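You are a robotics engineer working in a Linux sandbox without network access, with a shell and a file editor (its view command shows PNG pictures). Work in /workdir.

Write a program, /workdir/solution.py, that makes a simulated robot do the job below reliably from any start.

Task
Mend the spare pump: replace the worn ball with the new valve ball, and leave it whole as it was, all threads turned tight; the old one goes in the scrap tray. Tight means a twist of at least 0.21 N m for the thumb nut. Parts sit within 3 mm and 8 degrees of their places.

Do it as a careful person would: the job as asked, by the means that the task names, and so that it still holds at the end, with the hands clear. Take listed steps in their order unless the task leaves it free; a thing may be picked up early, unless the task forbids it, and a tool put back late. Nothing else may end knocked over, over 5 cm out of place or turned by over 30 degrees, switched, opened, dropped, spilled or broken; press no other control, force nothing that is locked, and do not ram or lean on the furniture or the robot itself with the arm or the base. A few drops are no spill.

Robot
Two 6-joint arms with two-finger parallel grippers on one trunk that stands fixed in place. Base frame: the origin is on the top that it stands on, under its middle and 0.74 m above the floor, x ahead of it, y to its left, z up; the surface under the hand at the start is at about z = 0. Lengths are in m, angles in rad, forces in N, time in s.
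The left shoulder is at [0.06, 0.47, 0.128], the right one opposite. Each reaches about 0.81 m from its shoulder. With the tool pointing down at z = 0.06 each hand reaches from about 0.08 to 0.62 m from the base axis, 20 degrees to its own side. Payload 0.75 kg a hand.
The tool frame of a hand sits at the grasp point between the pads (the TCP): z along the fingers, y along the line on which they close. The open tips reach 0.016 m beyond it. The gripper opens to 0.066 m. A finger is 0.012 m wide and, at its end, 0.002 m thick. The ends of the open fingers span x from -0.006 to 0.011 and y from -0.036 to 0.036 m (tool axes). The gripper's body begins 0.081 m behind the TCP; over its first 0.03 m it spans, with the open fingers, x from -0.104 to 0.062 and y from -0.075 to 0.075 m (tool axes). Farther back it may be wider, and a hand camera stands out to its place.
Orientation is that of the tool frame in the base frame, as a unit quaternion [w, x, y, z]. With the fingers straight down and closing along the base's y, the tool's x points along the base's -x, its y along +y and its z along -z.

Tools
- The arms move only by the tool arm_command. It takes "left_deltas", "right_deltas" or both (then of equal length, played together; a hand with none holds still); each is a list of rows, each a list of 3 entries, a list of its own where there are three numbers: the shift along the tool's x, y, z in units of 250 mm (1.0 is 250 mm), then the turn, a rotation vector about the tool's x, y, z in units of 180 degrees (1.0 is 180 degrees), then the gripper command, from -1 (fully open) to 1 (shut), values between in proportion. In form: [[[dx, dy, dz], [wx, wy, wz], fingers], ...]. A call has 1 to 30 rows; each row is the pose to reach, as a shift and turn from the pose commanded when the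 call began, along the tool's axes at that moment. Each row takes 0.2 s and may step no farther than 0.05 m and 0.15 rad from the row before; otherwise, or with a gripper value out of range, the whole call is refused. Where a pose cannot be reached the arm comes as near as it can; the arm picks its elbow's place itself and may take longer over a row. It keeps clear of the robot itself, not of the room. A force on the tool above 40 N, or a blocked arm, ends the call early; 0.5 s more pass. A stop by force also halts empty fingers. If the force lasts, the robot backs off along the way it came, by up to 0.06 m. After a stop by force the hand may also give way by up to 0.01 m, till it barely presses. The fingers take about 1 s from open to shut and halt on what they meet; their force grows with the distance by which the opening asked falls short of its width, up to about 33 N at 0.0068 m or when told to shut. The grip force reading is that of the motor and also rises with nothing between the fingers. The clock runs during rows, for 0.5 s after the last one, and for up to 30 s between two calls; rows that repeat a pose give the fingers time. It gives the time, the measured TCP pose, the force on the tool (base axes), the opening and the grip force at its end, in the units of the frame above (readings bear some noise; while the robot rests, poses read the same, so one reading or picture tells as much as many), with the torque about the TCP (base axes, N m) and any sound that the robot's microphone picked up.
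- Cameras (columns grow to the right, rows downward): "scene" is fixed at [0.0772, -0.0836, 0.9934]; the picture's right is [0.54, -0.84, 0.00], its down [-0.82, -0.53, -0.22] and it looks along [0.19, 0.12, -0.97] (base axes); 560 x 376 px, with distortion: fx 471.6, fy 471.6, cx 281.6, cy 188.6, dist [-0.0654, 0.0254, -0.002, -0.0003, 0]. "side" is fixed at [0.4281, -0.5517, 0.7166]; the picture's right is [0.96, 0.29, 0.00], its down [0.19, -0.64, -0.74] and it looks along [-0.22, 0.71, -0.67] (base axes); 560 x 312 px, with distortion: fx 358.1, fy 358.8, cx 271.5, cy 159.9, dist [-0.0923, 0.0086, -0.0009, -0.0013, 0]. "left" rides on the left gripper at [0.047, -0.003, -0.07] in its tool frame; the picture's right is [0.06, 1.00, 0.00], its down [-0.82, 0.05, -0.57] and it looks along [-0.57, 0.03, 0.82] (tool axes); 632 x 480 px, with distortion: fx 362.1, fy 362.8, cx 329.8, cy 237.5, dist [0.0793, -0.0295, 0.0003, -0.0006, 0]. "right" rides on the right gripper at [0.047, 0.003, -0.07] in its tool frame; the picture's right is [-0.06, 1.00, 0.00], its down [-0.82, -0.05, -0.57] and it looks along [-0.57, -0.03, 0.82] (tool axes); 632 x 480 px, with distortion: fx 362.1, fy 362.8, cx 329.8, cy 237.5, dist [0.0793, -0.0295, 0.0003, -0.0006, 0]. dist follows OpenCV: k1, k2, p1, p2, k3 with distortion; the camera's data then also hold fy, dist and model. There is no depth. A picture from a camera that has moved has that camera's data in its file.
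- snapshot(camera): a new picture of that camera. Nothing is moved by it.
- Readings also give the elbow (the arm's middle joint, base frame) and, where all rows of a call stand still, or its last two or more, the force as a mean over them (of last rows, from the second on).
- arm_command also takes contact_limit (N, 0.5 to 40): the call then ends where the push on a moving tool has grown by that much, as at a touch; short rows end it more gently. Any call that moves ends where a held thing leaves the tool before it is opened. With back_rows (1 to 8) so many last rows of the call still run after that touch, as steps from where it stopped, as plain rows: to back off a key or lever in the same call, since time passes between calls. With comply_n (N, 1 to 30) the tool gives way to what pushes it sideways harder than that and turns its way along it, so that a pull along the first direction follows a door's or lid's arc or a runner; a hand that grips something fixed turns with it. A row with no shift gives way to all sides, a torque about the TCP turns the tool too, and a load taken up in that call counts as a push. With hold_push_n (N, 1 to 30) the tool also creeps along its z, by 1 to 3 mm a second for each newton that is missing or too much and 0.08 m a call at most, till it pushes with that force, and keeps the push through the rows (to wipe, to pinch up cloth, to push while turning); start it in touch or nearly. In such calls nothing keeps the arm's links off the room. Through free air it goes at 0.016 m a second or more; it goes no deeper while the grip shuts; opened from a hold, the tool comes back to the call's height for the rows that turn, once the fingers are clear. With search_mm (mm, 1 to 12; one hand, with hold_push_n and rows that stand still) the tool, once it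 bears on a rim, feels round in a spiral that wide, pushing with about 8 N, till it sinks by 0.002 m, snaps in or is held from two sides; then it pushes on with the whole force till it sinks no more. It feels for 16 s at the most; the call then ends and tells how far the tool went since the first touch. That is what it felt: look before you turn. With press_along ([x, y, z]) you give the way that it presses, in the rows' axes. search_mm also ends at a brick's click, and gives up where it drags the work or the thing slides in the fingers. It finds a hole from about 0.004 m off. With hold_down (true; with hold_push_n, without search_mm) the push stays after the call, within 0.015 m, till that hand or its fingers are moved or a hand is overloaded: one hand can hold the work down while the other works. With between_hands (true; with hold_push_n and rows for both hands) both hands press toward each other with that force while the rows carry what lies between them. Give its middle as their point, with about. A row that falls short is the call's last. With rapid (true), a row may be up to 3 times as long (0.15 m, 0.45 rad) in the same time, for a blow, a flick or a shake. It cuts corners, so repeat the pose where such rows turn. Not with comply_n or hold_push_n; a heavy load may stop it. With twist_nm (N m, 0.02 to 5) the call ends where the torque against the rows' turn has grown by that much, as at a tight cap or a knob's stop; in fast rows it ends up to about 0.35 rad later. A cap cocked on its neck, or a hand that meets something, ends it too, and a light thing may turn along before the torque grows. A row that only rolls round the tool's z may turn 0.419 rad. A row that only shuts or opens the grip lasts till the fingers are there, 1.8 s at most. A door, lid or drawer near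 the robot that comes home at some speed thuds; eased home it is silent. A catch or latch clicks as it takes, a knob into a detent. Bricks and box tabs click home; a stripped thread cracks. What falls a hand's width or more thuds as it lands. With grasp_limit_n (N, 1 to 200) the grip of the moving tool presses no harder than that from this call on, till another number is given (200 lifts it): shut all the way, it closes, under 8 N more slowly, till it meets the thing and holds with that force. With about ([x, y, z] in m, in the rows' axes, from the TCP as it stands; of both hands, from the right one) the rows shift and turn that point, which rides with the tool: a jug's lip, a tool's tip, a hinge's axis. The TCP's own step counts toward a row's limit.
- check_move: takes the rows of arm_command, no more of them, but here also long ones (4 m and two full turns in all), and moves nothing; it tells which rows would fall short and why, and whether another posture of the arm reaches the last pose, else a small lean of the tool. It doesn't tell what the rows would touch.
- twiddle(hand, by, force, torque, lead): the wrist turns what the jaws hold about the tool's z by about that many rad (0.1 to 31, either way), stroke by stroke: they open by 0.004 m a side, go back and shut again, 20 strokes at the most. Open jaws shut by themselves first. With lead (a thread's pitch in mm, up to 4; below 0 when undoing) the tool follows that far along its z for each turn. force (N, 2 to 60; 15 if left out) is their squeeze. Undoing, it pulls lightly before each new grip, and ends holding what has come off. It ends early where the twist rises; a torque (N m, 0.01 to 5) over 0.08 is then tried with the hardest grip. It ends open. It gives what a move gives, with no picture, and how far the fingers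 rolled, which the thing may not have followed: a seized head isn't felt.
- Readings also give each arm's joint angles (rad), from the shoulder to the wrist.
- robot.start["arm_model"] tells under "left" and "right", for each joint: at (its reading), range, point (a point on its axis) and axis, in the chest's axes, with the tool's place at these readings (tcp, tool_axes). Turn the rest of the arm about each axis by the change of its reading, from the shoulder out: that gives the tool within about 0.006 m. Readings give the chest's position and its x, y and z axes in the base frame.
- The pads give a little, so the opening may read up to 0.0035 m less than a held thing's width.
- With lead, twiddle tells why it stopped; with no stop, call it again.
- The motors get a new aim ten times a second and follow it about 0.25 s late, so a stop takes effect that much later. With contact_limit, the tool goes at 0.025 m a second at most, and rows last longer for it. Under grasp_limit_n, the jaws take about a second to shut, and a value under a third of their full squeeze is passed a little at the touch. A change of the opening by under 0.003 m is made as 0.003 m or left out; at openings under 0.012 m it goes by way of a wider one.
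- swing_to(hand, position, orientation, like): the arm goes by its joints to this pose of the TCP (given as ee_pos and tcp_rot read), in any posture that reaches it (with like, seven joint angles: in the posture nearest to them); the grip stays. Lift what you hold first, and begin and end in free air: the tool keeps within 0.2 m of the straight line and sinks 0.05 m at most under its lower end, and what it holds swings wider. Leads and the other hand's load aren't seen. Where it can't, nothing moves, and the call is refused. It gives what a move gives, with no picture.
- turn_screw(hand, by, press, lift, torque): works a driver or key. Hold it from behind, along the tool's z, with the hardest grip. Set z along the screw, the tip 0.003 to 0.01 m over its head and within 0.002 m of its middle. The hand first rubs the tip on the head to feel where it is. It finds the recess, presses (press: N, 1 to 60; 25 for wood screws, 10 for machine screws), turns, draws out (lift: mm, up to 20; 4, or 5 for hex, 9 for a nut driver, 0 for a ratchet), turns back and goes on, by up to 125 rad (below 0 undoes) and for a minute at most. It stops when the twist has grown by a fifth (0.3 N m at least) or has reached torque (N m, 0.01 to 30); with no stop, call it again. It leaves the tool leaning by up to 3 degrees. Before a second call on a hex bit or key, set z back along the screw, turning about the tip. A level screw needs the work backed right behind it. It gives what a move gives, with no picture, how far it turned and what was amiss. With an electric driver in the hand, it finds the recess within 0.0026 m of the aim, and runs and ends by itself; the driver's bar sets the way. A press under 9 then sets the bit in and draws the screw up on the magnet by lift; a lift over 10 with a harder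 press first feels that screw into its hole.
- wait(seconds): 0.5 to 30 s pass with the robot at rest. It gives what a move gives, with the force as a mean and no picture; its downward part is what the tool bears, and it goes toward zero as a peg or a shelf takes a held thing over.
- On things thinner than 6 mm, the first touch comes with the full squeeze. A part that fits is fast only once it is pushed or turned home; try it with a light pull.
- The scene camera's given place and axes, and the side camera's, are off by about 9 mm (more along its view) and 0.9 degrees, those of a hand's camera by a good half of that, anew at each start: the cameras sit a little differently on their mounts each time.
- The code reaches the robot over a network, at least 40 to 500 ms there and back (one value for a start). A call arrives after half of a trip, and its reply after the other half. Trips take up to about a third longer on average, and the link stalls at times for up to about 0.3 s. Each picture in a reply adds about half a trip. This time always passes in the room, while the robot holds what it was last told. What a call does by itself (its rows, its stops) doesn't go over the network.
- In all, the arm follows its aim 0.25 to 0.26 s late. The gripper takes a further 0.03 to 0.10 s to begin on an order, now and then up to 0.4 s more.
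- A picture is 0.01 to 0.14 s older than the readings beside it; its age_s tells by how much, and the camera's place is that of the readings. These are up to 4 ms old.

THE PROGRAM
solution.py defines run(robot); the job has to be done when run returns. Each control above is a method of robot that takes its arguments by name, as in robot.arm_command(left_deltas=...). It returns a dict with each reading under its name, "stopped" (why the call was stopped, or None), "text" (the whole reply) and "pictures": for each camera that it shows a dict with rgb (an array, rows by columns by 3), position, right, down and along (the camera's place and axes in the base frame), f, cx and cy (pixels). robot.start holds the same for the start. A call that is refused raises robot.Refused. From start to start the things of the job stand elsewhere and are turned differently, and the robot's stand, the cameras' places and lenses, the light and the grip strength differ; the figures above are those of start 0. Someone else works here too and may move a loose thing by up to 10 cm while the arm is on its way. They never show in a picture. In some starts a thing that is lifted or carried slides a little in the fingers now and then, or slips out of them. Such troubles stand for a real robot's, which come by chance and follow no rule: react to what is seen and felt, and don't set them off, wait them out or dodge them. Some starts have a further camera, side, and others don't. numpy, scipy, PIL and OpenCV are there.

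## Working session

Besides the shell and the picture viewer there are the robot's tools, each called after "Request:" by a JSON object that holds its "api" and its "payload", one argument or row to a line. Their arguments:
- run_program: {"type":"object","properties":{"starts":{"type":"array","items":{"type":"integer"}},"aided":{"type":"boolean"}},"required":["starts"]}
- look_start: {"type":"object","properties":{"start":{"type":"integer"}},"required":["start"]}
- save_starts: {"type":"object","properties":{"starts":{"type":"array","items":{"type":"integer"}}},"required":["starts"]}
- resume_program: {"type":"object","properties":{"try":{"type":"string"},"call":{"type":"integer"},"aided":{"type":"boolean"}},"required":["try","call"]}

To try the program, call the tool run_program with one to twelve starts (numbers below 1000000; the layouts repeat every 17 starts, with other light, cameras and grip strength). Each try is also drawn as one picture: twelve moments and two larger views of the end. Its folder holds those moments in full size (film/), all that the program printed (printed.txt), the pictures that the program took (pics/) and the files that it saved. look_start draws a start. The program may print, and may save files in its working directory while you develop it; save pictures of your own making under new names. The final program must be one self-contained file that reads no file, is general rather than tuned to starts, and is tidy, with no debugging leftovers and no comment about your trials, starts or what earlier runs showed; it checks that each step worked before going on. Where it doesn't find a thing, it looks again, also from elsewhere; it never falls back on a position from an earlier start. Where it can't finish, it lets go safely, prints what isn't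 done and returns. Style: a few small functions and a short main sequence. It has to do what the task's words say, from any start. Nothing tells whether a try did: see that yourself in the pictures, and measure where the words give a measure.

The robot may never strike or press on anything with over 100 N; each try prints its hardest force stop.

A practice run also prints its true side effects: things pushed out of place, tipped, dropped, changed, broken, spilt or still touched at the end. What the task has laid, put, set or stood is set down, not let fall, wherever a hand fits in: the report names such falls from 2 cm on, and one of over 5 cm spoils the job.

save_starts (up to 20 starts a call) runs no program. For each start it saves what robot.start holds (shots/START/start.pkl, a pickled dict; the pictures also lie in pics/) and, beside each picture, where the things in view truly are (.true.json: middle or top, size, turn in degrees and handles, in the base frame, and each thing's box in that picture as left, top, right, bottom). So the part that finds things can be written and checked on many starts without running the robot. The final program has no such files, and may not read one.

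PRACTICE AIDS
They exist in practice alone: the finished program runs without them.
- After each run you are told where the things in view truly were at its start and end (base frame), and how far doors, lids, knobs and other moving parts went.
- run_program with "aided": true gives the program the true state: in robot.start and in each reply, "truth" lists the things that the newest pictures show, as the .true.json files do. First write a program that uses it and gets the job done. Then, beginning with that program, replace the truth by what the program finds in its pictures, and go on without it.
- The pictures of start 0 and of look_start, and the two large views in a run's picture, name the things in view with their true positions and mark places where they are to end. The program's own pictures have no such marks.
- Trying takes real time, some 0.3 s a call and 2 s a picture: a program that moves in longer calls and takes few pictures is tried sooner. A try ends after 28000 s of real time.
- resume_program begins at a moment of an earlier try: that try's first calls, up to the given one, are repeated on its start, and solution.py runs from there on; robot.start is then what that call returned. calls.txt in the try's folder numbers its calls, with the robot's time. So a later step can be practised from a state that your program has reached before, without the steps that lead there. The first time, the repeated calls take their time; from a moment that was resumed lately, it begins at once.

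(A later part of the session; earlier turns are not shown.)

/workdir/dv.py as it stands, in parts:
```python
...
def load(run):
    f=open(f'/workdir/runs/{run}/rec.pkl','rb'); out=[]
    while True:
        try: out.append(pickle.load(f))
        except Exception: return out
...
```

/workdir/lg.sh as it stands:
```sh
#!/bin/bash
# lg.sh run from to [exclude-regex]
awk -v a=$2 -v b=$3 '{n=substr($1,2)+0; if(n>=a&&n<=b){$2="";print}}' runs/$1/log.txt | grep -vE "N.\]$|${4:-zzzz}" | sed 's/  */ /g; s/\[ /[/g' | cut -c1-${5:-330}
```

Request:
{"api": "run_program", "payload": {
  "starts": [117,118,121,126,106,127,128,129,130,131],
  "aided": true
}}

```text
start 117: the program ran to its end; ended at 1259 s after 784 calls; force stops 1, the hardest at 40 N; side effects: none; picture: runs/015_start117/film.png
truly, at the start (base frame, m): valve ball middle [0.274, 0.118, 0.011], turned 132.0 degrees; manifold middle [0.135, 0.01, 0.122], turned -90.0 degrees; thumb nut middle [0.135, 0.12, 0.11], turned -90.0 degrees; thumb nut middle [0.135, -0.1, 0.11], turned -90.0 degrees; pump scrap top [0.084, 0.193, 0.004], turned -158.0 degrees; leaflet middle [0.412, -0.002, 0.133], turned -80.0 degrees; sealed spares carton middle [0.495, -0.355, 0.015], turned -94.0 degrees; painted swatch middle [0.515, -0.51, 0.009], turned -120.0 degrees; scrap tray middle [0.084, 0.193, 0.015], turned -158.0 degrees; ball rest middle [0.215, -0.24, 0.006], turned -90.0 degrees; sealed spares carton middle [0.495, 0.375, 0.015], turned -84.0 degrees; sealed lacquer tin middle [0.505, -0.74, 0.039], turned -113.0 degrees
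truly, at the end (base frame, m): valve ball middle [0.135, -0.035, 0.108], turned 152.0 degrees; manifold middle [0.134, 0.009, 0.122], turned -90.0 degrees; thumb nut middle [0.244, 0.181, 0.017], turned -23.0 degrees; thumb nut middle [0.004, -0.15, 0.012], turned 89.0 degrees; worn ball middle [0.27, 0.199, 0.015], turned -73.0 degrees; pump scrap top [0.254, 0.169, 0.004], turned -179.0 degrees; ball rest middle [0.215, -0.24, 0.006], turned -90.0 degrees; sealed spares carton middle [0.495, 0.375, 0.015], turned -84.0 degrees; sealed spares carton middle [0.495, -0.355, 0.015], turned -94.0 degrees; sealed lacquer tin middle [0.505, 0.54, 0.039], turned -45.0 degrees; scrap tray middle [0.254, 0.169, 0.015], turned -179.0 degrees; painted swatch middle [0.515, -0.51, 0.009], turned -120.0 degrees
Mishap: the left nut slipped out of the fingers.
Mishap: the right nut slipped out of the fingers.
Mishap: the right arm was stopped: stopped in row 16 (right hand): the force on the tool passed its limit at 40 N (the readings are from after the stop); the commanded pose is now the measured one.
Mishap: the right nut does not stand where it was put.
Mishap: the right nut slipped out of the fingers.
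Mishap: the manifold slipped out of the fingers.
Mishap: the manifold slipped out of the fingers.
Mishap: the worn ball slipped out of the fingers.
Mishap: the new ball slipped out of the fingers.
Mishap: the manifold slipped out of the fingers.
Mishap: the left hand's camera does not make out the pump.
Mishap: the left nut does not go into its place.
Mishap: the left hand's camera does not make out the pump.
Mishap: the left hand's camera does not make out the pump.
Mishap: the left hand's camera does not make out the pump.
Mishap: the left hand's camera does not make out the pump.
Mishap: the left hand's camera does not make out the pump.
Mishap: the left hand's camera does not make out the pump.
Stopped: a step failed again and again. Not done: screw on the left nut; screw on the right nut; screw on the left nut.
wall 1520 cpu 114 03:02:15

start 118: the program ran to its end; ended at 1365 s after 844 calls; force stops 0; side effects: none; picture: runs/015_start118/film.png
truly, at the start (base frame, m): valve ball middle [0.267, -0.15, 0.011], turned -164.0 degrees; manifold middle [0.185, -0.04, 0.122], turned -90.0 degrees; thumb nut middle [0.185, 0.07, 0.11], turned -90.0 degrees; thumb nut middle [0.185, -0.15, 0.11], turned -90.0 degrees; pump scrap top [0.214, 0.192, 0.004], turned -21.0 degrees; leaflet middle [0.487, -0.096, 0.133], turned -94.0 degrees; sealed lacquer tin middle [0.555, 0.49, 0.039], turned -45.0 degrees; ball rest middle [0.265, -0.29, 0.006], turned -90.0 degrees; sealed spares carton middle [0.545, 0.325, 0.015], turned -84.0 degrees; sealed spares carton middle [0.545, -0.405, 0.015], turned -94.0 degrees; scrap tray middle [0.214, 0.192, 0.015], turned -21.0 degrees
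truly, at the end (base frame, m): valve ball middle [0.185, -0.084, 0.108], turned 126.0 degrees; manifold middle [0.186, -0.039, 0.122], turned -90.0 degrees; thumb nut middle [0.185, 0.07, 0.11], turned 25.0 degrees; thumb nut middle [0.185, -0.15, 0.11], turned -72.0 degrees; worn ball middle [0.214, 0.192, 0.015], turned -167.0 degrees; pump scrap top [0.214, 0.192, 0.004], turned -21.0 degrees; ball rest middle [0.265, -0.29, 0.006], turned -90.0 degrees; scrap tray middle [0.214, 0.192, 0.015], turned -21.0 degrees; sealed lacquer tin middle [0.555, 0.49, 0.039], turned -45.0 degrees; sealed spares carton middle [0.545, -0.405, 0.015], turned -94.0 degrees; sealed spares carton middle [0.545, 0.325, 0.015], turned -84.0 degrees; painted swatch middle [0.565, -0.56, 0.009], turned -120.0 degrees; leaflet middle [0.487, -0.096, 0.133], turned -94.0 degrees
Mishap: the worn ball slipped out of the fingers.
Mishap: the new ball slipped out of the fingers.
Mishap: the cage slipped out of the fingers.
Mishap: the cage does not stand where it was put.
Mishap: the left nut slipped out of the fingers.
Mishap: the left nut slipped out of the fingers.
Mishap: the left nut does not stand where it was put.
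Mishap: the right nut slipped out of the fingers.
The pump is mended.
wall 1634 cpu 78 03:03:14

start 121: the program ran to its end; ended at 613 s after 383 calls; force stops 4, the hardest at 54 N; side effects: none; picture: runs/015_start121/film.png
truly, at the start (base frame, m): valve ball middle [0.379, 0.056, 0.011], turned -167.0 degrees; manifold middle [0.285, -0.04, 0.122], turned -90.0 degrees; thumb nut middle [0.285, 0.07, 0.11], turned -90.0 degrees; thumb nut middle [0.285, -0.15, 0.11], turned -90.0 degrees; pump scrap top [0.321, 0.213, 0.004], turned 69.0 degrees; scrap tray middle [0.321, 0.213, 0.015], turned 69.0 degrees; ball rest middle [0.365, -0.29, 0.006], turned -90.0 degrees; leaflet middle [0.55, -0.064, 0.133], turned -97.0 degrees
truly, at the end (base frame, m): valve seat middle [0.285, 0.005, 0.092], turned -90.0 degrees; valve ball middle [0.285, 0.005, 0.108], turned -90.0 degrees; ball cage middle [0.285, 0.005, 0.111], turned -90.0 degrees; valve seat middle [0.284, -0.086, 0.092], turned -90.0 degrees; valve ball middle [0.379, 0.056, 0.011], turned -167.0 degrees; ball cage middle [0.284, -0.086, 0.111], turned -90.0 degrees; manifold middle [0.141, -0.166, 0.034], turned -88.0 degrees; thumb nut middle [0.087, 0.203, 0.012], turned 174.0 degrees; thumb nut middle [0.246, -0.288, 0.012], turned -165.0 degrees; worn ball middle [0.284, -0.086, 0.108], turned -90.0 degrees; pump scrap top [0.293, 0.205, 0.004], turned 74.0 degrees; ball rest middle [0.365, -0.29, 0.006], turned -90.0 degrees; scrap tray middle [0.293, 0.205, 0.015], turned 74.0 degrees; sealed spares carton middle [0.645, -0.405, 0.015], turned -94.0 degrees; sealed lacquer tin middle [0.655, 0.49, 0.039], turned -45.0 degrees
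Mishap: the left nut slipped out of the fingers.
Mishap: the hand does not get to the left nut.
Mishap: the left nut does not stand where it was put.
Mishap: the cage slipped out of the fingers.
Mishap: the right arm was stopped: stopped in row 1 (right hand): the force on the tool passed its limit at 40 N (the readings are from after the stop); the commanded pose is now the measured one.
Mishap: the right arm was stopped: stopped in row 11 (right hand): the force on the tool passed its limit at 54 N (the readings are from after the stop); the commanded pose is now the measured one.
Mishap: the right arm was stopped: stopped in row 11 (right hand): the force on the tool passed its limit at 53 N (the readings are from after the stop); the commanded pose is now the measured one.
Stopped: the right arm was stopped: stopped in row 11 (right hand): the force on the tool passed its limit at 47 N (the readings are from after the stop); the commanded pose is now the measured one. Not done: take off the cage; scrap the worn ball; put on the new ball; put on the cage; put on the manifold; screw on the left nut; screw on the right nut; screw on the left nut.
wall 748 cpu 47 02:49:24

start 126: the program ran to its end; ended at 541 s after 329 calls; force stops 4, the hardest at 52 N; side effects: pump nut1 on the floor; picture: runs/015_start126/film.png
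truly, at the start (base frame, m): valve ball middle [0.472, -0.304, 0.011], turned -47.0 degrees; manifold middle [0.285, -0.04, 0.122], turned -90.0 degrees; thumb nut middle [0.285, 0.07, 0.11], turned -90.0 degrees; thumb nut middle [0.285, -0.15, 0.11], turned -90.0 degrees; pump scrap top [0.282, 0.188, 0.004], turned -118.0 degrees; scrap tray middle [0.282, 0.188, 0.015], turned -118.0 degrees; ball rest middle [0.365, -0.29, 0.006], turned -90.0 degrees; leaflet middle [0.575, -0.008, 0.133], turned -96.0 degrees
truly, at the end (base frame, m): valve ball middle [0.472, -0.304, 0.011], turned -47.0 degrees; manifold middle [0.286, -0.039, 0.122], turned -90.0 degrees; thumb nut middle [0.142, 0.115, 0.012], turned -114.0 degrees; thumb nut middle [-0.548, -1.706, -0.727], turned 121.0 degrees; pump scrap top [0.282, 0.188, 0.004], turned -118.0 degrees; ball rest middle [0.365, -0.29, 0.006], turned -90.0 degrees; scrap tray middle [0.282, 0.188, 0.015], turned -118.0 degrees; sealed lacquer tin middle [0.655, 0.49, 0.039], turned -45.0 degrees; sealed spares carton middle [0.645, -0.405, 0.015], turned -94.0 degrees; sealed spares carton middle [0.645, 0.325, 0.015], turned -84.0 degrees
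Mishap: the left nut slipped out of the fingers.
Mishap: the right nut slipped out of the fingers.
Mishap: the fingers missed the right nut.
Mishap: the fingers missed the right nut.
Mishap: the right arm was stopped: stopped in row 3 (right hand): the force on the tool passed its limit at 43 N (the readings are from after the stop); the commanded pose is now the measured one.
Mishap: the hand does not get to the right nut.
Mishap: the right arm was stopped: stopped in row 1 (right hand): the force on the tool passed its limit at 41 N (the readings are from after the stop); the commanded pose is now the measured one.
Mishap: the right arm was stopped: stopped in row 1 (right hand): the force on the tool passed its limit at 40 N (the readings are from after the stop); the commanded pose is now the measured one.
Stopped: the right arm was stopped: stopped in row 10 (right hand): the force on the tool passed its limit at 52 N (the readings are from after the stop); the commanded pose is now the measured one. Not done: take off the right nut; take off the manifold; single out the worn ball; take off the cage; scrap the worn ball; put on the new ball; put on the cage; put on the manifold; screw on the left nut; screw on the right nut; screw on the left nut.
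wall 690 cpu 50 02:47:33

start 106: the program ran to its end; ended at 1143 s after 769 calls; force stops 0; side effects: none; picture: runs/015_start106/film.png
truly, at the start (base frame, m): valve ball middle [0.393, 0.041, 0.011], turned 95.0 degrees; manifold middle [0.235, 0.01, 0.122], turned -90.0 degrees; thumb nut middle [0.235, 0.12, 0.11], turned -90.0 degrees; thumb nut middle [0.235, -0.1, 0.11], turned -90.0 degrees; pump scrap top [0.293, 0.223, 0.004], turned -62.0 degrees; scrap tray middle [0.293, 0.223, 0.015], turned -62.0 degrees; ball rest middle [0.315, -0.24, 0.006], turned -90.0 degrees; leaflet middle [0.536, 0.063, 0.133], turned -90.0 degrees
truly, at the end (base frame, m): valve ball middle [0.235, -0.035, 0.108], turned 116.0 degrees; manifold middle [0.235, 0.01, 0.122], turned -90.0 degrees; thumb nut middle [0.235, 0.12, 0.11], turned 144.0 degrees; thumb nut middle [0.235, -0.1, 0.11], turned 77.0 degrees; worn ball middle [0.296, 0.229, 0.015], turned 14.0 degrees; pump scrap top [0.294, 0.222, 0.004], turned -62.0 degrees; ball rest middle [0.315, -0.24, 0.006], turned -90.0 degrees; scrap tray middle [0.294, 0.222, 0.015], turned -62.0 degrees; sealed spares carton middle [0.595, 0.375, 0.015], turned -84.0 degrees; sealed spares carton middle [0.595, -0.355, 0.015], turned -94.0 degrees; sealed lacquer tin middle [0.605, 0.54, 0.039], turned -45.0 degrees; painted swatch middle [0.615, -0.51, 0.009], turned -120.0 degrees
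Mishap: the right nut slipped out of the fingers.
Mishap: the right nut does not stand where it was put.
Mishap: the new ball slipped out of the fingers.
Mishap: the manifold slipped out of the fingers.
Mishap: the right nut slipped out of the fingers.
Mishap: the right nut slipped out of the fingers.
Mishap: the right nut slipped out of the fingers.
The pump is mended.
wall 1342 cpu 64 02:58:52

start 127: the program ran to its end; ended at 1703 s after 954 calls; force stops 0; side effects: pump ball worn was dropped, not set down; picture: runs/015_start127/film.png
truly, at the start (base frame, m): valve ball middle [0.36, 0.009, 0.011], turned -64.0 degrees; manifold middle [0.235, 0.01, 0.122], turned -90.0 degrees; thumb nut middle [0.235, 0.12, 0.11], turned -90.0 degrees; thumb nut middle [0.235, -0.1, 0.11], turned -90.0 degrees; pump scrap top [0.271, 0.222, 0.004], turned 19.0 degrees; scrap tray middle [0.271, 0.222, 0.015], turned 19.0 degrees; leaflet middle [0.541, -0.01, 0.133], turned -79.0 degrees; ball rest middle [0.315, -0.24, 0.006], turned -90.0 degrees
truly, at the end (base frame, m): valve ball middle [0.235, -0.035, 0.108], turned -64.0 degrees; manifold middle [0.234, 0.01, 0.122], turned -90.0 degrees; thumb nut middle [0.235, 0.12, 0.11], turned 101.0 degrees; thumb nut middle [0.235, -0.1, 0.11], turned 173.0 degrees; worn ball middle [0.275, 0.245, 0.015], turned 54.0 degrees; pump scrap top [0.277, 0.234, 0.004], turned 22.0 degrees; ball rest middle [0.315, -0.24, 0.006], turned -90.0 degrees; scrap tray middle [0.277, 0.234, 0.015], turned 22.0 degrees; sealed spares carton middle [0.595, 0.375, 0.015], turned -84.0 degrees; sealed spares carton middle [0.595, -0.355, 0.015], turned -94.0 degrees; sealed lacquer tin middle [0.605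, 0.54, 0.039], turned -45.0 degrees; painted swatch middle [0.615, -0.51, 0.009], turned -120.0 degrees
Mishap: the left nut slipped out of the fingers.
Mishap: the left nut does not stand where it was put.
Mishap: the manifold slipped out of the fingers.
Mishap: the cage slipped out of the fingers.
Mishap: the cage does not stand where it was put.
Mishap: the cage does not stand where it was put.
Mishap: the cage does not stand where it was put.
Mishap: the worn ball slipped out of the fingers.
Mishap: the cage slipped out of the fingers.
Mishap: the right nut slipped out of the fingers.
Mishap: the right nut does not stand where it was put.
The pump is mended.
wall 1883 cpu 112 03:07:53

start 128: the program ran to its end; ended at 450 s after 266 calls; force stops 0; side effects: none; picture: runs/015_start128/film.png
truly, at the start (base frame, m): valve ball middle [0.326, -0.143, 0.011], turned -38.0 degrees; manifold middle [0.185, 0.06, 0.122], turned -90.0 degrees; thumb nut middle [0.185, 0.17, 0.11], turned -90.0 degrees; thumb nut middle [0.185, -0.05, 0.11], turned -90.0 degrees; pump scrap top [0.325, 0.073, 0.004], turned -65.0 degrees; ball rest middle [0.265, -0.19, 0.006], turned -90.0 degrees; scrap tray middle [0.325, 0.073, 0.015], turned -65.0 degrees; leaflet middle [0.515, 0.089, 0.133], turned -89.0 degrees; sealed spares carton middle [0.545, -0.305, 0.015], turned -94.0 degrees
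truly, at the end (base frame, m): valve seat middle [0.185, 0.105, 0.092], turned -90.0 degrees; valve ball middle [0.185, 0.105, 0.108], turned -90.0 degrees; ball cage middle [0.185, 0.105, 0.111], turned -90.0 degrees; valve seat middle [0.185, 0.015, 0.092], turned -90.0 degrees; valve ball middle [0.326, -0.143, 0.011], turned -38.0 degrees; ball cage middle [0.185, 0.015, 0.111], turned -90.0 degrees; manifold middle [0.261, 0.223, 0.046], turned -110.0 degrees; thumb nut middle [0.257, 0.292, 0.012], turned -114.0 degrees; thumb nut middle [0.029, -0.196, 0.012], turned 112.0 degrees; worn ball middle [0.185, 0.015, 0.108], turned -90.0 degrees; pump scrap top [0.325, 0.073, 0.004], turned -65.0 degrees; ball rest middle [0.265, -0.19, 0.006], turned -90.0 degrees; sealed spares carton middle [0.545, 0.425, 0.015], turned -84.0 degrees; painted swatch middle [0.565, -0.46, 0.009], turned -120.0 degrees; sealed spares carton middle [0.545, -0.305, 0.015], turned -94.0 degrees; sealed lacquer tin middle [0.555, 0.59, 0.039], turned -45.0 degrees
Mishap: the right nut slipped out of the fingers.
Mishap: the manifold slipped out of the fingers.
Stopped: the manifold is nowhere to be seen. Not done: take off the manifold; single out the worn ball; take off the cage; scrap the worn ball; put on the new ball; put on the cage; put on the manifold; screw on the left nut; screw on the right nut; screw on the left nut.
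wall 603 cpu 77 02:46:30

start 129: the program ran to its end; ended at 752 s after 481 calls; force stops 0; side effects: none; picture: runs/015_start129/film.png
truly, at the start (base frame, m): valve ball middle [0.447, -0.164, 0.011], turned 161.0 degrees; manifold middle [0.285, -0.04, 0.122], turned -90.0 degrees; thumb nut middle [0.285, 0.07, 0.11], turned -90.0 degrees; thumb nut middle [0.285, -0.15, 0.11], turned -90.0 degrees; pump scrap top [0.392, 0.197, 0.004], turned -147.0 degrees; scrap tray middle [0.392, 0.197, 0.015], turned -147.0 degrees; ball rest middle [0.365, -0.29, 0.006], turned -90.0 degrees; leaflet middle [0.6, -0.042, 0.133], turned -87.0 degrees
truly, at the end (base frame, m): valve ball middle [0.285, 0.005, 0.108], turned -90.0 degrees; ball cage middle [0.285, 0.005, 0.111], turned -90.0 degrees; valve seat middle [0.286, -0.085, 0.092], turned -91.0 degrees; valve ball middle [0.286, -0.085, 0.108], turned 115.0 degrees; ball cage middle [0.219, -0.251, 0.017], turned 30.0 degrees; manifold middle [0.157, -0.061, 0.034], turned -91.0 degrees; thumb nut middle [0.233, 0.203, 0.012], turned -104.0 degrees; thumb nut middle [0.274, -0.32, 0.012], turned 85.0 degrees; worn ball middle [0.395, 0.192, 0.015], turned 12.0 degrees; pump scrap top [0.392, 0.197, 0.004], turned -147.0 degrees; scrap tray middle [0.392, 0.197, 0.015], turned -147.0 degrees; sealed lacquer tin middle [0.655, 0.49, 0.039], turned -45.0 degrees
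Mishap: the right nut slipped out of the fingers.
Mishap: the worn ball slipped out of the fingers.
Mishap: the new ball slipped out of the fingers.
Mishap: the cage slipped out of the fingers.
Mishap: the cage does not stand where it was put.
Mishap: the cage does not stand where it was put.
Mishap: the cage does not stand where it was put.
Mishap: the right arm was stopped: out of reach.
Mishap: the right arm does not reach [ 0.02 -0.6   0.24].
Mishap: the right arm does not reach [ 0.02 -0.6   0.24].
Mishap: the right arm does not reach [ 0.02 -0.6   0.24].
Stopped: a step failed again and again. Not done: put on the cage; put on the manifold; screw on the left nut; screw on the right nut; screw on the left nut.
wall 949 cpu 63 02:51:52

start 130: the program ran to its end; ended at 1449 s after 1068 calls; force stops 0; side effects: none; picture: runs/015_start130/film.png
truly, at the start (base frame, m): valve ball middle [0.175, -0.164, 0.011], turned -114.0 degrees; manifold middle [0.285, -0.04, 0.122], turned -90.0 degrees; thumb nut middle [0.285, 0.07, 0.11], turned -90.0 degrees; thumb nut middle [0.285, -0.15, 0.11], turned -90.0 degrees; pump scrap top [0.322, 0.16, 0.004], turned -2.0 degrees; scrap tray middle [0.322, 0.16, 0.015], turned -2.0 degrees; ball rest middle [0.365, -0.29, 0.006], turned -90.0 degrees; leaflet middle [0.566, -0.029, 0.133], turned -71.0 degrees
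truly, at the end (base frame, m): valve ball middle [0.285, -0.085, 0.108], turned 126.0 degrees; manifold middle [0.285, -0.039, 0.122], turned -90.0 degrees; thumb nut middle [0.285, 0.07, 0.11], turned -153.0 degrees; thumb nut middle [0.285, -0.15, 0.11], turned -97.0 degrees; worn ball middle [0.318, 0.158, 0.015], turned -65.0 degrees; pump scrap top [0.323, 0.16, 0.004], turned -2.0 degrees; ball rest middle [0.366, -0.29, 0.006], turned -91.0 degrees; scrap tray middle [0.323, 0.16, 0.015], turned -2.0 degrees; sealed spares carton middle [0.645, -0.405, 0.015], turned -94.0 degrees; sealed lacquer tin middle [0.655, 0.49, 0.039], turned -45.0 degrees
Mishap: the manifold slipped out of the fingers.
Mishap: the cage slipped out of the fingers.
Mishap: the cage does not stand where it was put.
Mishap: the worn ball slipped out of the fingers.
Mishap: the new ball slipped out of the fingers.
Mishap: the cage slipped out of the fingers.
Mishap: the cage does not stand where it was put.
Mishap: the cage does not stand where it was put.
Mishap: the cage does not stand where it was put.
Mishap: the cage has shifted in the fingers.
Mishap: the cage does not stand where it was put.
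Mishap: the cage does not stand where it was put.
The pump is mended.
wall 1830 cpu 118 03:06:33

start 131: the program ran to its end; ended at 212 s after 111 calls; force stops 5, the hardest at 47 N; side effects: none; picture: runs/015_start131/film.png
truly, at the start (base frame, m): valve ball middle [0.29, -0.055, 0.011], turned 47.0 degrees; manifold middle [0.185, -0.04, 0.122], turned -90.0 degrees; thumb nut middle [0.185, 0.07, 0.11], turned -90.0 degrees; thumb nut middle [0.185, -0.15, 0.11], turned -90.0 degrees; pump scrap top [0.299, 0.252, 0.004], turned -81.0 degrees; leaflet middle [0.472, -0.097, 0.133], turned -96.0 degrees; scrap tray middle [0.299, 0.252, 0.015], turned -81.0 degrees; ball rest middle [0.265, -0.29, 0.006], turned -90.0 degrees
truly, at the end (base frame, m): valve ball middle [0.29, -0.055, 0.011], turned 47.0 degrees; manifold middle [0.186, -0.04, 0.122], turned -90.0 degrees; thumb nut middle [0.114, 0.265, 0.013], turned 46.0 degrees; thumb nut middle [0.185, -0.15, 0.11], turned -90.0 degrees; pump scrap top [0.299, 0.252, 0.004], turned -81.0 degrees; ball rest middle [0.265, -0.29, 0.006], turned -90.0 degrees; scrap tray middle [0.299, 0.252, 0.015], turned -81.0 degrees; sealed lacquer tin middle [0.555, 0.49, 0.039], turned -45.0 degrees; sealed spares carton middle [0.545, -0.405, 0.015], turned -94.0 degrees; sealed spares carton middle [0.545, 0.325, 0.015], turned -84.0 degrees; painted swatch middle [0.565, -0.56, 0.009], turned -120.0 degrees; leaflet middle [0.472, -0.097, 0.133], turned -96.0 degrees
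Mishap: the left nut slipped out of the fingers.
Mishap: the right arm was stopped: out of reach.
Mishap: the left arm was stopped: stopped in row 10 (left hand): the force on the tool passed its limit at 41 N (the readings are from after the stop); the commanded pose is now the measured one.
Mishap: the left arm was stopped: stopped in row 20 (left hand): the force on the tool passed its limit at 40 N (the readings are from after the stop); the commanded pose is now the measured one.
Mishap: the left arm was stopped: stopped in row 20 (left hand): the force on the tool passed its limit at 40 N (the readings are from after the stop); the commanded pose is now the measured one.
Stopped: the left arm was stopped: stopped in row 20 (left hand): the force on the tool passed its limit at 46 N (the readings are from after the stop); the commanded pose is now the measured one. Not done: take off the left nut; take off the right nut; take off the manifold; single out the worn ball; take off the cage; scrap the worn ball; put on the new ball; put on the cage; put on the manifold; screw on the left nut; screw on the right nut; screw on the left nut.
wall 269 cpu 15 02:40:58
```

```bash
cd /workdir && ./lg.sh 015_start131 60 120 'fit|settle|lower|lift|free|so far: [0-9].\]' 170; echo; ./lg.sh 015_start121 330 390 'fit|lower|lift|free|so far: [0-9].\]' 170 | tail -32
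```

```text
#61 hold 1.3,-0.0,0.3 0.7,1.8,-0.0 [-0.0422 0.0105 -0.9991 -0.0003 -0.0002 0.0254]
#61 plan left nut left 2.9 [0. -2. 56.]
#62 arm_command ['heard: thud']
#62 DROP left nut [0.185 0.097 0.209]
#63 MISHAP the left nut slipped out of the fingers
#67 recognised left nut 0.68
#67 found left nut NOT SEEN
#69 recognised left nut 0.7631578947368421
#69 found left nut [-43.9 -8.4 18. ] tilt [57.3 0.8] yaw 0.8 true [0. -110. 110.] 0
#69 plan left nut right 667.4 [0. -24. 104.]
#73 spot left nut [-51.5 -11.3 29.9] tilt [56.8 1.7] yaw 1.7 true [0. -110. 110.] 0
#75 spot left nut [-52.7 -10.7 30.5] tilt [56.4 0.9] yaw 0.9 true [0. -110. 110.] 0
#82 arm_command ["right hand out of reach, approached as far as the arm can: row 1 (row 1: the arm would meet the robot's body; short by 0.004 m and 0.0 rad)", 'stops so 
#82 MISHAP the right arm was stopped: out of reach
#85 plan left nut left 451.6 [0. -12. 81.]
#87 spot left nut NOT SEEN
#91 recognised left nut 0.9364161849710982
#91 found left nut [-68.1 303.9 7.9] tilt [3.8 -51.2] yaw -86.5 true [-71. 305. 13.] 68
#91 plan left nut left 18.8 [36. 2. -12.]
#95 spot left nut [-68.3 314.5 9.2] tilt [13.6 -49.9] yaw -77.6 true [-71. 305. 13.] 68
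#97 spot left nut [-69.4 316.3 8.2] tilt [15.4 -51.1] yaw -75.8 true [-71. 305. 13.] 68
#98 spot left nut [-69.3 316.2 8.2] tilt [15.4 -51.1] yaw -75.8 true [-71. 305. 13.] 68
#99 plan left nut left 21.9 [35. 9. -3.]
#100 arm_command ['stops so far: 2, the hardest at 47 N', 'stopped in row 10 (left hand): the force on the tool passed its limit at 41 N (the readings are from after the 
#100 MISHAP the left arm was stopped: stopped in row 10 (left hand): the force on the tool passed its limit at 41 N (the readings are from after the stop); the commanded 
#102 plan left nut left 22.0 [35. 9. -3.]
#103 arm_command ['stops so far: 3, the hardest at 47 N', 'stopped in row 20 (left hand): the force on the tool passed its limit at 40 N (the readings are from after the 
#103 MISHAP the left arm was stopped: stopped in row 20 (left hand): the force on the tool passed its limit at 40 N (the readings are from after the stop); the commanded 
#105 plan left nut left 23.1 [35. 9. -3.]
#106 arm_command ['stops so far: 4, the hardest at 47 N', 'stopped in row 20 (left hand): the force on the tool passed its limit at 40 N (the readings are from after the 
#106 MISHAP the left arm was stopped: stopped in row 20 (left hand): the force on the tool passed its limit at 40 N (the readings are from after the stop); the commanded 
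#108 plan left nut left 22.2 [35. 9. -3.]
#109 arm_command ['stops so far: 5, the hardest at 47 N', 'stopped in row 20 (left hand): the force on the tool passed its limit at 46 N (the readings are from after the 

#337 spot cage [0.3 -44.9 95.6] tilt [-0. 0.1] yaw -0.0 true [0. -45. 111.] 0
#339 err right 4.7,7.9,-3.4 -3.2,-2.0,2.3
#339 spot cage [0.4 -44.8 95.5] tilt [0.1 0. ] yaw -0.0 true [0. -45. 111.] 0
#339 settle -0.1,1.3,-12.5 0.4,-0.1,-0.1 r z157.1 lag -0,-1,-2 f 0,0,1 tq -0.02 w 48.4
#340 settle -0.5,0.8,-1.6 0.4,-0.1,-0.0 r z146.2 lag 0,-2,-2 f -0,1,1 tq 0.05 w 48.4
#340 settle -0.5,0.8,-13.6 0.4,-0.1,-0.0 r z146.2 lag 0,-2,-2 f -0,1,1 tq 0.05 w 48.4
#341 settle -0.7,0.5,-2.7 0.4,-0.1,-0.0 r z135.3 lag 1,-2,-2 f 0,-1,2 tq -0.01 w 48.4
#341 settle -0.7,0.5,-10.7 0.4,-0.1,-0.0 r z135.3 lag 1,-2,-2 f 0,-1,2 tq -0.01 w 48.4
#342 settle -0.4,-0.8,-1.6 0.2,-0.0,-0.0 r z126.2 lag 1,-1,-3 f 0,0,2 tq 0.05 w 48.4
#343 settle 0.0,-0.6,-0.4 0.4,-0.1,-0.0 r z125.0 lag 1,-1,-3 f 0,1,2 tq 0.06 w 48.4
#344 grip r z123.4 lag 1,-1,-4 f 1,1,9 tq 0.02 w 31.6
#352 hold -0.5,0.2,0.8 0.0,-0.1,0.0 [0.0057 -0.001 -1. -0. -0.0001 0.0286]
#352 plan cage right 2.7 [-0. 0. 51.]
#353 DROP cage [0.291 -0.167 0.211]
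#354 MISHAP the cage slipped out of the fingers
#358 recognised cage 0.6919899309790257
#358 found cage [0.1 -28.9 15.1] tilt [53.3 -21.1] yaw -21.6 true [-1. -46. 111.] 0
#358 plan cage right 534.2 [13. 33. 100.]
#361 spot cage [-4.7 -25.7 13.7] tilt [53.3 -21.1] yaw -21.6 true [-1. -46. 111.] 0
#363 spot cage [-7.6 -23.9 13.1] tilt [52.6 -22.4] yaw -23.0 true [-1. -46. 111.] 0
#363 settle -20.1,10.8,-14.0 1.0,2.6,-0.9 r z48.6 lag 9,-7,-0 f 13,-2,13 tq 0.62 w 48.0
#364 settle -21.0,12.1,1.9 1.1,3.3,0.5 r z47.7 lag 26,-17,-4 f 34,-1,15 tq 2.24 w 46.4
#365 arm_command ['stops so far: 1, the hardest at 40 N', 'stopped in row 1 (right hand): the force on the tool passed its limit at 40 N (the readings are from after the 
#365 MISHAP the right arm was stopped: stopped in row 1 (right hand): the force on the tool passed its limit at 40 N (the readings are from after the stop); the commanded
#368 plan cage right 658.2 [14. 33. 97.]
#370 arm_command ['stops so far: 2, the hardest at 54 N', 'stopped in row 11 (right hand): the force on the tool passed its limit at 54 N (the readings are from after the
#370 MISHAP the right arm was stopped: stopped in row 11 (right hand): the force on the tool passed its limit at 54 N (the readings are from after the stop); the commande
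#373 plan cage right 658.5 [14. 33. 97.]
#375 arm_command ['stops so far: 3, the hardest at 54 N', 'stopped in row 11 (right hand): the force on the tool passed its limit at 53 N (the readings are from after the
#375 MISHAP the right arm was stopped: stopped in row 11 (right hand): the force on the tool passed its limit at 53 N (the readings are from after the stop); the commande
#378 plan cage right 659.9 [14. 33. 97.]
#380 arm_command ['stops so far: 4, the hardest at 54 N', 'stopped in row 11 (right hand): the force on the tool passed its limit at 47 N (the readings are from after the
```

```bash
cd /workdir && python3 - <<'E'
from dv import *
for r,h,ns in (('014_start118','left',(63,64,75)),('015_start131','left',(93,94,96,99,100,103,106)),):
    R=load(r)
    for n in ns:
        name,kw,x=R[n]
        if h+'_ee_pos' in x: print(n,len(kw.get(h+'_deltas',[])),x[h+'_joint angles'],x[h+'_ee_pos'],x[h+'_force'],x[h+'_ft_torque'])
E
./lg.sh 015_start131 92 100 'fit' 170; grep -n "force on the tool" runs/015_start117/log.txt | head -1 | cut -c1-40;  for r in 117 126 128 129 130 127; do echo "== $r"; ./lg.sh 015_start$r 0 2000 zzz 150 | grep -E "DROP|MISHAP|found .*true" | sed 's/MISHAP the//; s/tilt//; s/yaw [-0-9.]*//' | grep -v slipped | cut -c1-90; done
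```

```text
63 20 [1.447, -0.136, 0.0, 1.726, 0.003, 1.607, 0.857] [0.0975, 0.165, 0.2282] [0.7, -4.3, 1.4] [0.02, 0.02, 0.0]
64 12 [1.56, -0.14, 0.0, 2.302, 0.005, 0.99, 0.052] [0.0618, 0.2059, 0.0663] [-0.5, 0.1, 1.6] [0.07, -0.02, 0.0]
75 2 [1.562, -0.15, 0.0, 2.278, -0.002, 1.065, 0.056] [0.0625, 0.2117, 0.0752] [1.2, -0.1, -2.9] [-0.07, -0.05, -0.02]
93 20 [1.405, 0.229, 0.0, 1.826, -0.099, 1.73, -0.084] [0.1243, 0.2049, 0.1082] [0.2, -0.6, 1.6] [0.1, -0.04, -0.04]
94 1 [1.405, 0.291, 0.0, 1.878, -0.098, 1.616, -0.075] [0.1244, 0.2051, 0.0699] [0.0, -0.3, 2.3] [0.07, 0.0, -0.01]
96 3 [1.346, 0.29, 0.0, 1.976, -0.003, 1.529, -0.173] [0.1168, 0.2245, 0.0476] [-16.1, -13.9, 7.8] [-0.59, -1.27, -2.88]
99 2 [1.34, 0.304, 0.0, 1.784, 0.0, 1.716, -0.183] [0.1253, 0.1931, 0.0903] [0.0, 3.2, 0.6] [-0.09, 0.0, 0.03]
100 10 [1.323, 0.225, 0.0, 1.894, -0.04, 1.663, 0.012] [0.1321, 0.2183, 0.0906] [-1.0, 2.5, -0.9] [-0.11, 0.0, 0.0]
103 20 [1.321, 0.222, 0.0, 1.906, -0.044, 1.649, 0.019] [0.1328, 0.2198, 0.0882] [-2.0, 2.1, -0.3] [-0.09, 0.03, 0.01]
106 20 [1.321, 0.222, 0.0, 1.906, -0.044, 1.649, 0.024] [0.1326, 0.2197, 0.0882] [-1.2, 3.0, -1.2] [-0.1, -0.07, 0.02]
#95 spot left nut [-68.3 314.5 9.2] tilt [13.6 -49.9] yaw -77.6 true [-71. 305. 13.] 68
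#97 spot left nut [-69.4 316.3 8.2] tilt [15.4 -51.1] yaw -75.8 true [-71. 305. 13.] 68
#97 settle 12.7,16.6,-12.3 5.3,-2.7,8.4 l z48.4 lag -15,-8,-3 f -16,-14,8 tq -2.88 w 40.6
#97 settle 10.0,24.0,-21.3 5.3,-2.7,8.4 l z48.4 lag -15,-8,-3 f -16,-14,8 tq -2.88 w 40.6
#97 settle 8.2,29.0,-27.3 5.3,-2.7,8.4 l z48.4 lag -15,-8,-3 f -16,-14,8 tq -2.88 w 40.6
#98 spot left nut [-69.3 316.2 8.2] tilt [15.4 -51.1] yaw -75.8 true [-71. 305. 13.] 68
#99 plan left nut left 21.9 [35. 9. -3.]
#100 arm_command ['stops so far: 2, the hardest at 47 N', 'stopped in row 10 (left hand): the force on the tool passed its limit at 41 N (the readings are from after the 
#100 MISHAP the left arm was stopped: stopped in row 10 (left hand): the force on the tool passed its limit at 41 N (the readings are from after the stop); the commanded 
411:#223 359.6 arm_command ['stops so fa
== 117
#59 DROP left nut [0.137 0.12 0.136]
#64 found left nut [-25.9 -13.3 11.6]  [-56.4 -1.2]  true [0. -110. 110.] 0
#70 found left nut [-21.2 1. 13.5]  [-57.2 -0.1]  true [0. -110. 110.] 0
#70 DROP detour -0.01964346316513486
#74 found left nut [-96.5 190.4 10.6]  [-22.6 47.4]  true [-97. 195. 18.] 90
#88 found left nut [-82.8 194. 14.3]  [-57.1 -4.6]  true [-97. 195. 18.] 90
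#216 DROP right nut [0.142 -0.111 0.208]
#222 found right nut [-46.3 6.7 12.2]  [57.1 1.5]  true [-11. -288. 14.] 90
#223  right arm was stopped: stopped in row 16 (right hand): the force on the tool passed 
#235 found right nut [-20.9 -279.5 12.7]  [50.6 -26.8]  true [-11. -288. 14.] 90
#248 found right nut [-19.4 -279.4 13. ]  [50. -27.7]  true [-11. -288. 14.] 90
#263 found right nut [-7.3 -301. 7.7]  [1. 51.9]  true [-11. -288. 14.] 90
#269 found right nut [-26.4 15.9 15.7]  [55.2 -0.5]  true [-11. -288. 14.] 90
#269 DROP detour 0.009549900716180528
#291 found right nut [-17.2 -288.3 11.4]  [48.6 -29.7]  true [-11. -288. 14.] 90
#300 found right nut [-21.3 -284.2 11.8]  [48. -31.3]  true [-11. -288. 14.] 90
#334  right nut does not stand where it was put
#339 found right nut [11.3 -213.6 5.9]  [-33.5 42.2]  true [2. -203. 13.] 68
#361 found right nut [-71.9 -226.3 0.5]  [3. 2.2]  true [-74. -223. 12.] 0
#406 DROP manifold [0.144 0.01 0.143]
#411 found manifold [0.5 3.3 87.1]  [-0.2 -0.4]  true [-1. 1. 122.] 0
#433 found manifold [0.7 0.3 87.3]  [-0.2 -0.1]  true [-1. -1. 122.] 0
#522 DROP worn ball [0.335 0.257 0.218]
#527 found worn ball [172.5 262.5 10.4]  [0. -0.]  true [177. 265. 11.] 51
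#572 DROP new ball [0.277 0.117 0.151]
#577 found new ball [134.1 110.5 6. ]  [-0. 0.]  true [136. 112. 11.] 54
#646 DROP detour 0.01582432337058586
#660 DROP manifold [0.283 -0.349 0.184]
#667 found manifold [179.8 -421.3 2.9]  [-0.5 0.2]  true [174. -417. 34.] 0
#728  left hand's camera does not make out the pump
#748  left nut does not go into its place
#753  left hand's camera does not make out the pump
#757  left hand's camera does not make out the pump
#761  left hand's camera does not make out the pump
#765  left hand's camera does not make out the pump
#769  left hand's camera does not make out the pump
#773  left hand's camera does not make out the pump
== 126
#69 found left nut [-163.6 264.2 5.9]  [-50.8 13.6]  true [-175. 267. 13.] 68
#150 DROP right nut [0.292 -0.155 0.137]
#158 found right nut [-25.4 -19.5 -1. ]  [-56.2 -0.9]  true [-143. 155. 12.] 0
#171  fingers missed the right nut
#184 found right nut [-39.9 -18.6 17.3]  [53.6 0. ]  true [-143. 155. 12.] 0
#216  fingers missed the right nut
#217  right arm was stopped: stopped in row 3 (right hand): the force on the tool passed i
#230 DROP detour -0.002817832409998177
#244 DROP detour -0.004762465399050422
#251 found right nut [-46.5 -3.3 17.1]  [57.3 1.3]  true [-143. 155. 12.] 0
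#258  hand does not get to the right nut
#271 found right nut [-22.8 13.3 12.6]  [-29.4 -45.2]  true [-143. 155. 12.] 0
#280 found right nut [-23.5 4.3 18.4]  [-57.2 2.2]  true [-143. 155. 12.] 0
#289 found right nut [-27.6 2.1 8.4]  [-57.2 1.8]  true [-143. 155. 12.] 0
#295 found right nut [-9.7 18.2 9.8]  [-53.2 -20.5]  true [-143. 155. 12.] 0
#304  right arm was stopped: stopped in row 1 (right hand): the force on the tool passed i
#311  right arm was stopped: stopped in row 1 (right hand): the force on the tool passed i
#324 found right nut [-38.9 -15.7 5.7]  [0.5 52.5]  true [-143. 155. 12.] 0
== 128
#124 DROP detour 0.010568343967121877
#125 DROP right nut [0.185 -0.101 0.204]
#131 found right nut [-5.2 -148.2 2.4]  [-0.6 -6.5]  true [-6. -153. 12.] 0
#185 DROP manifold [0.294 0.25 0.189]
#229 DROP detour 0.005215603161061393
== 129
#127 DROP right nut [0.286 -0.143 0.135]
#135 found right nut [-51.9 -190.5 5.8]  [10.5 -52.3]  true [-51. -199. 13.] 68
#247 DROP worn ball [0.356 0.086 0.217]
#252 found worn ball [-51.5 133.9 10.6]  [0. 0.]  true [-52. 130. 11.] 170
#297 DROP new ball [0.447 -0.16 0.114]
#302 found new ball [159.1 -127.1 7. ]  [-0. -0.]  true [158. -127. 11.] 4
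#352 DROP cage [0.238 -0.223 0.205]
#357 found cage [80.5 -205.4 13.4]  [0.3 57.3]  true [-80. -284. 15.] 0
#363 found cage [-81.2 -285.7 25.2]  [-1.5 1.3]  true [-80. -284. 15.] 0
#393  cage does not stand where it was put
#398 found cage [-43.7 -207.8 15.4]  [-57.3 2. ]  true [-58. -205. 17.] 90
#428  cage does not stand where it was put
#432 found cage [143.2 -108. 28.6]  [0.8 0.5]  true [143. -107. 15.] 180
#459  cage does not stand where it was put
#464 found cage [-73.9 -202.5 6.8]  [26.6 -50.5]  true [-66. -211. 17.] 90
#478 found cage [-464.9 -611.9 28.3]  [-33. 46.7]  true [-66. -211. 17.] 90
#481  right arm was stopped: out of reach
#481  right arm does not reach [0.02 -0.6 0.24]
#481  right arm does not reach [0.02 -0.6 0.24]
#481  right arm does not reach [0.02 -0.6 0.24]
== 130
#168 DROP manifold [0.39 -0.197 0.185]
#173 found manifold [69.2 -45.4 4. ]  [3.6 -0.3]  true [77. -46. 38.] 4
#223 DROP cage [0.421 -0.147 0.069]
#240 found cage [119.5 -320.1 14.7]  [57.2 2.5]  true [140. -318. 17.] 90
#265  cage does not stand where it was put
#269 found cage [131.4 -100.9 15.7]  [57.2 2.5]  true [150. -98. 17.] 90
#323 DROP worn ball [0.287 -0.063 0.22 ]
#328 found worn ball [2.7 -46.8 102.2]  [0. -0.]  true [1. -45. 108.] 19
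#378 DROP new ball [0.191 -0.154 0.22 ]
#383 found new ball [-112.4 -123.6 6.7]  [-0. 0.]  true [-112. -124. 11.] 13
#431 DROP cage [0.316 -0.395 0.208]
#436 found cage [-0.9 -280.5 27.2]  [0.3 1.1]  true [6. -284. 15.] 180
#487  cage does not stand where it was put
#493 found cage [-151.7 -158.6 13.3]  [3.7 -57.2]  true [-148. -174. 17.] 90
#521  cage does not stand where it was put
#526 found cage [-107.4 -74.6 13.1]  [-57.1 -1.5]  true [-122. -76. 17.] 90
#579 found cage [-148.6 -175.2 26.9]  [-1.1 -1.1]  true [-146. -176. 15.] 180
#609  cage does not stand where it was put
#614 found cage [-145.1 -95.5 14. ]  [2.2 56.9]  true [-145. -84. 17.] 90
#657  cage has shifted in the fingers
#673  cage does not stand where it was put
#678 found cage [-141.6 -100. 27.6]  [0.4 1.3]  true [-142. -102. 15.] 180
#678 DROP detour 0.014544519846205167
#704  cage does not stand where it was put
#710 found cage [-126.4 -181.6 24.6]  [-1.5 4.1]  true [-126. -185. 17.] 90
#714 found cage [-118.8 -196.3 12.8]  [-31.1 48.1]  true [-126. -185. 17.] 90
== 127
#62 DROP left nut [0.249 0.159 0.208]
#69 found left nut [203.3 341.1 23.1]  [1.9 0.4]  true [200. 339. 12.] 180
#103  left nut does not stand where it was put
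#108 found left nut [92.9 388.2 7.6]  [7.8 -53. ]  true [89. 372. 13.] 68
#217 DROP manifold [0.237 0.001 0.14 ]
#222 found manifold [0.5 0.3 86.9]  [0. -0.1]  true [-1. -1. 122.] 0
#282 DROP cage [0.211 -0.06 0.207]
#287 found cage [-2.5 -47.6 122.4]  [0.7 0.5]  true [-1. -46. 111.] 0
#314  cage does not stand where it was put
#319 found cage [-147.6 -202.1 15.1]  [-49.7 28.5]  true [-155. -196. 17.] 90
#330 DROP detour -0.009942858051169394
#344  cage does not stand where it was put
#348 found cage [-143. -106.9 27.2]  [-0.8 0.7]  true [-141. -107. 15.] 180
#348 DROP detour -0.002162576667375366
#375  cage does not stand where it was put
#381 found cage [-134.3 -218.4 13.5]  [-46.8 33. ]  true [-142. -211. 17.] 90
#429 DROP worn ball [0.272 0.225 0.177]
#434 found worn ball [48.6 238. 14.3]  [0. -0.]  true [40. 235. 15.] 159
#486 DROP cage [0.091 -0.098 0.173]
#493 found cage [-128. 62.9 7.3]  [57.3 -1. ]  true [0. 45. 111.] 0
#503 found cage [-234.7 -42.4 9.7]  [-0.9 -57.3]  true [-63. -123. 17.] 90
#511 found cage [-615.8 -55.6 26.8]  [-26.6 50.7]  true [-63. -123. 17.] 90
#519 found cage [-51.9 61.1 103.5]  [57.2 0.1]  true [0. 45. 111.] 0
#521 DROP detour 0.02046939182543866
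#523 found cage [-271. -34.5 18.6]  [-2.1 1.3]  true [-63. -123. 17.] 90
#531 found cage [46.2 -226.1 31.2]  [50.2 -27.6]  true [-63. -123. 17.] 90
#541 found cage [-47.9 -117.5 15.3]  [-52.8 -22. ]  true [-63. -123. 17.] 90
#776 DROP right nut [0.203 -0.235 0.174]
#782 found right nut [-40.3 -248.9 6.3]  [-39.7 -35.6]  true [-43. -258. 13.] 68
#808  right nut does not stand where it was put
#814 found right nut [-144.3 -191.2 5.9]  [53.4 1.8]  true [-130. -192. 13.] 68
```

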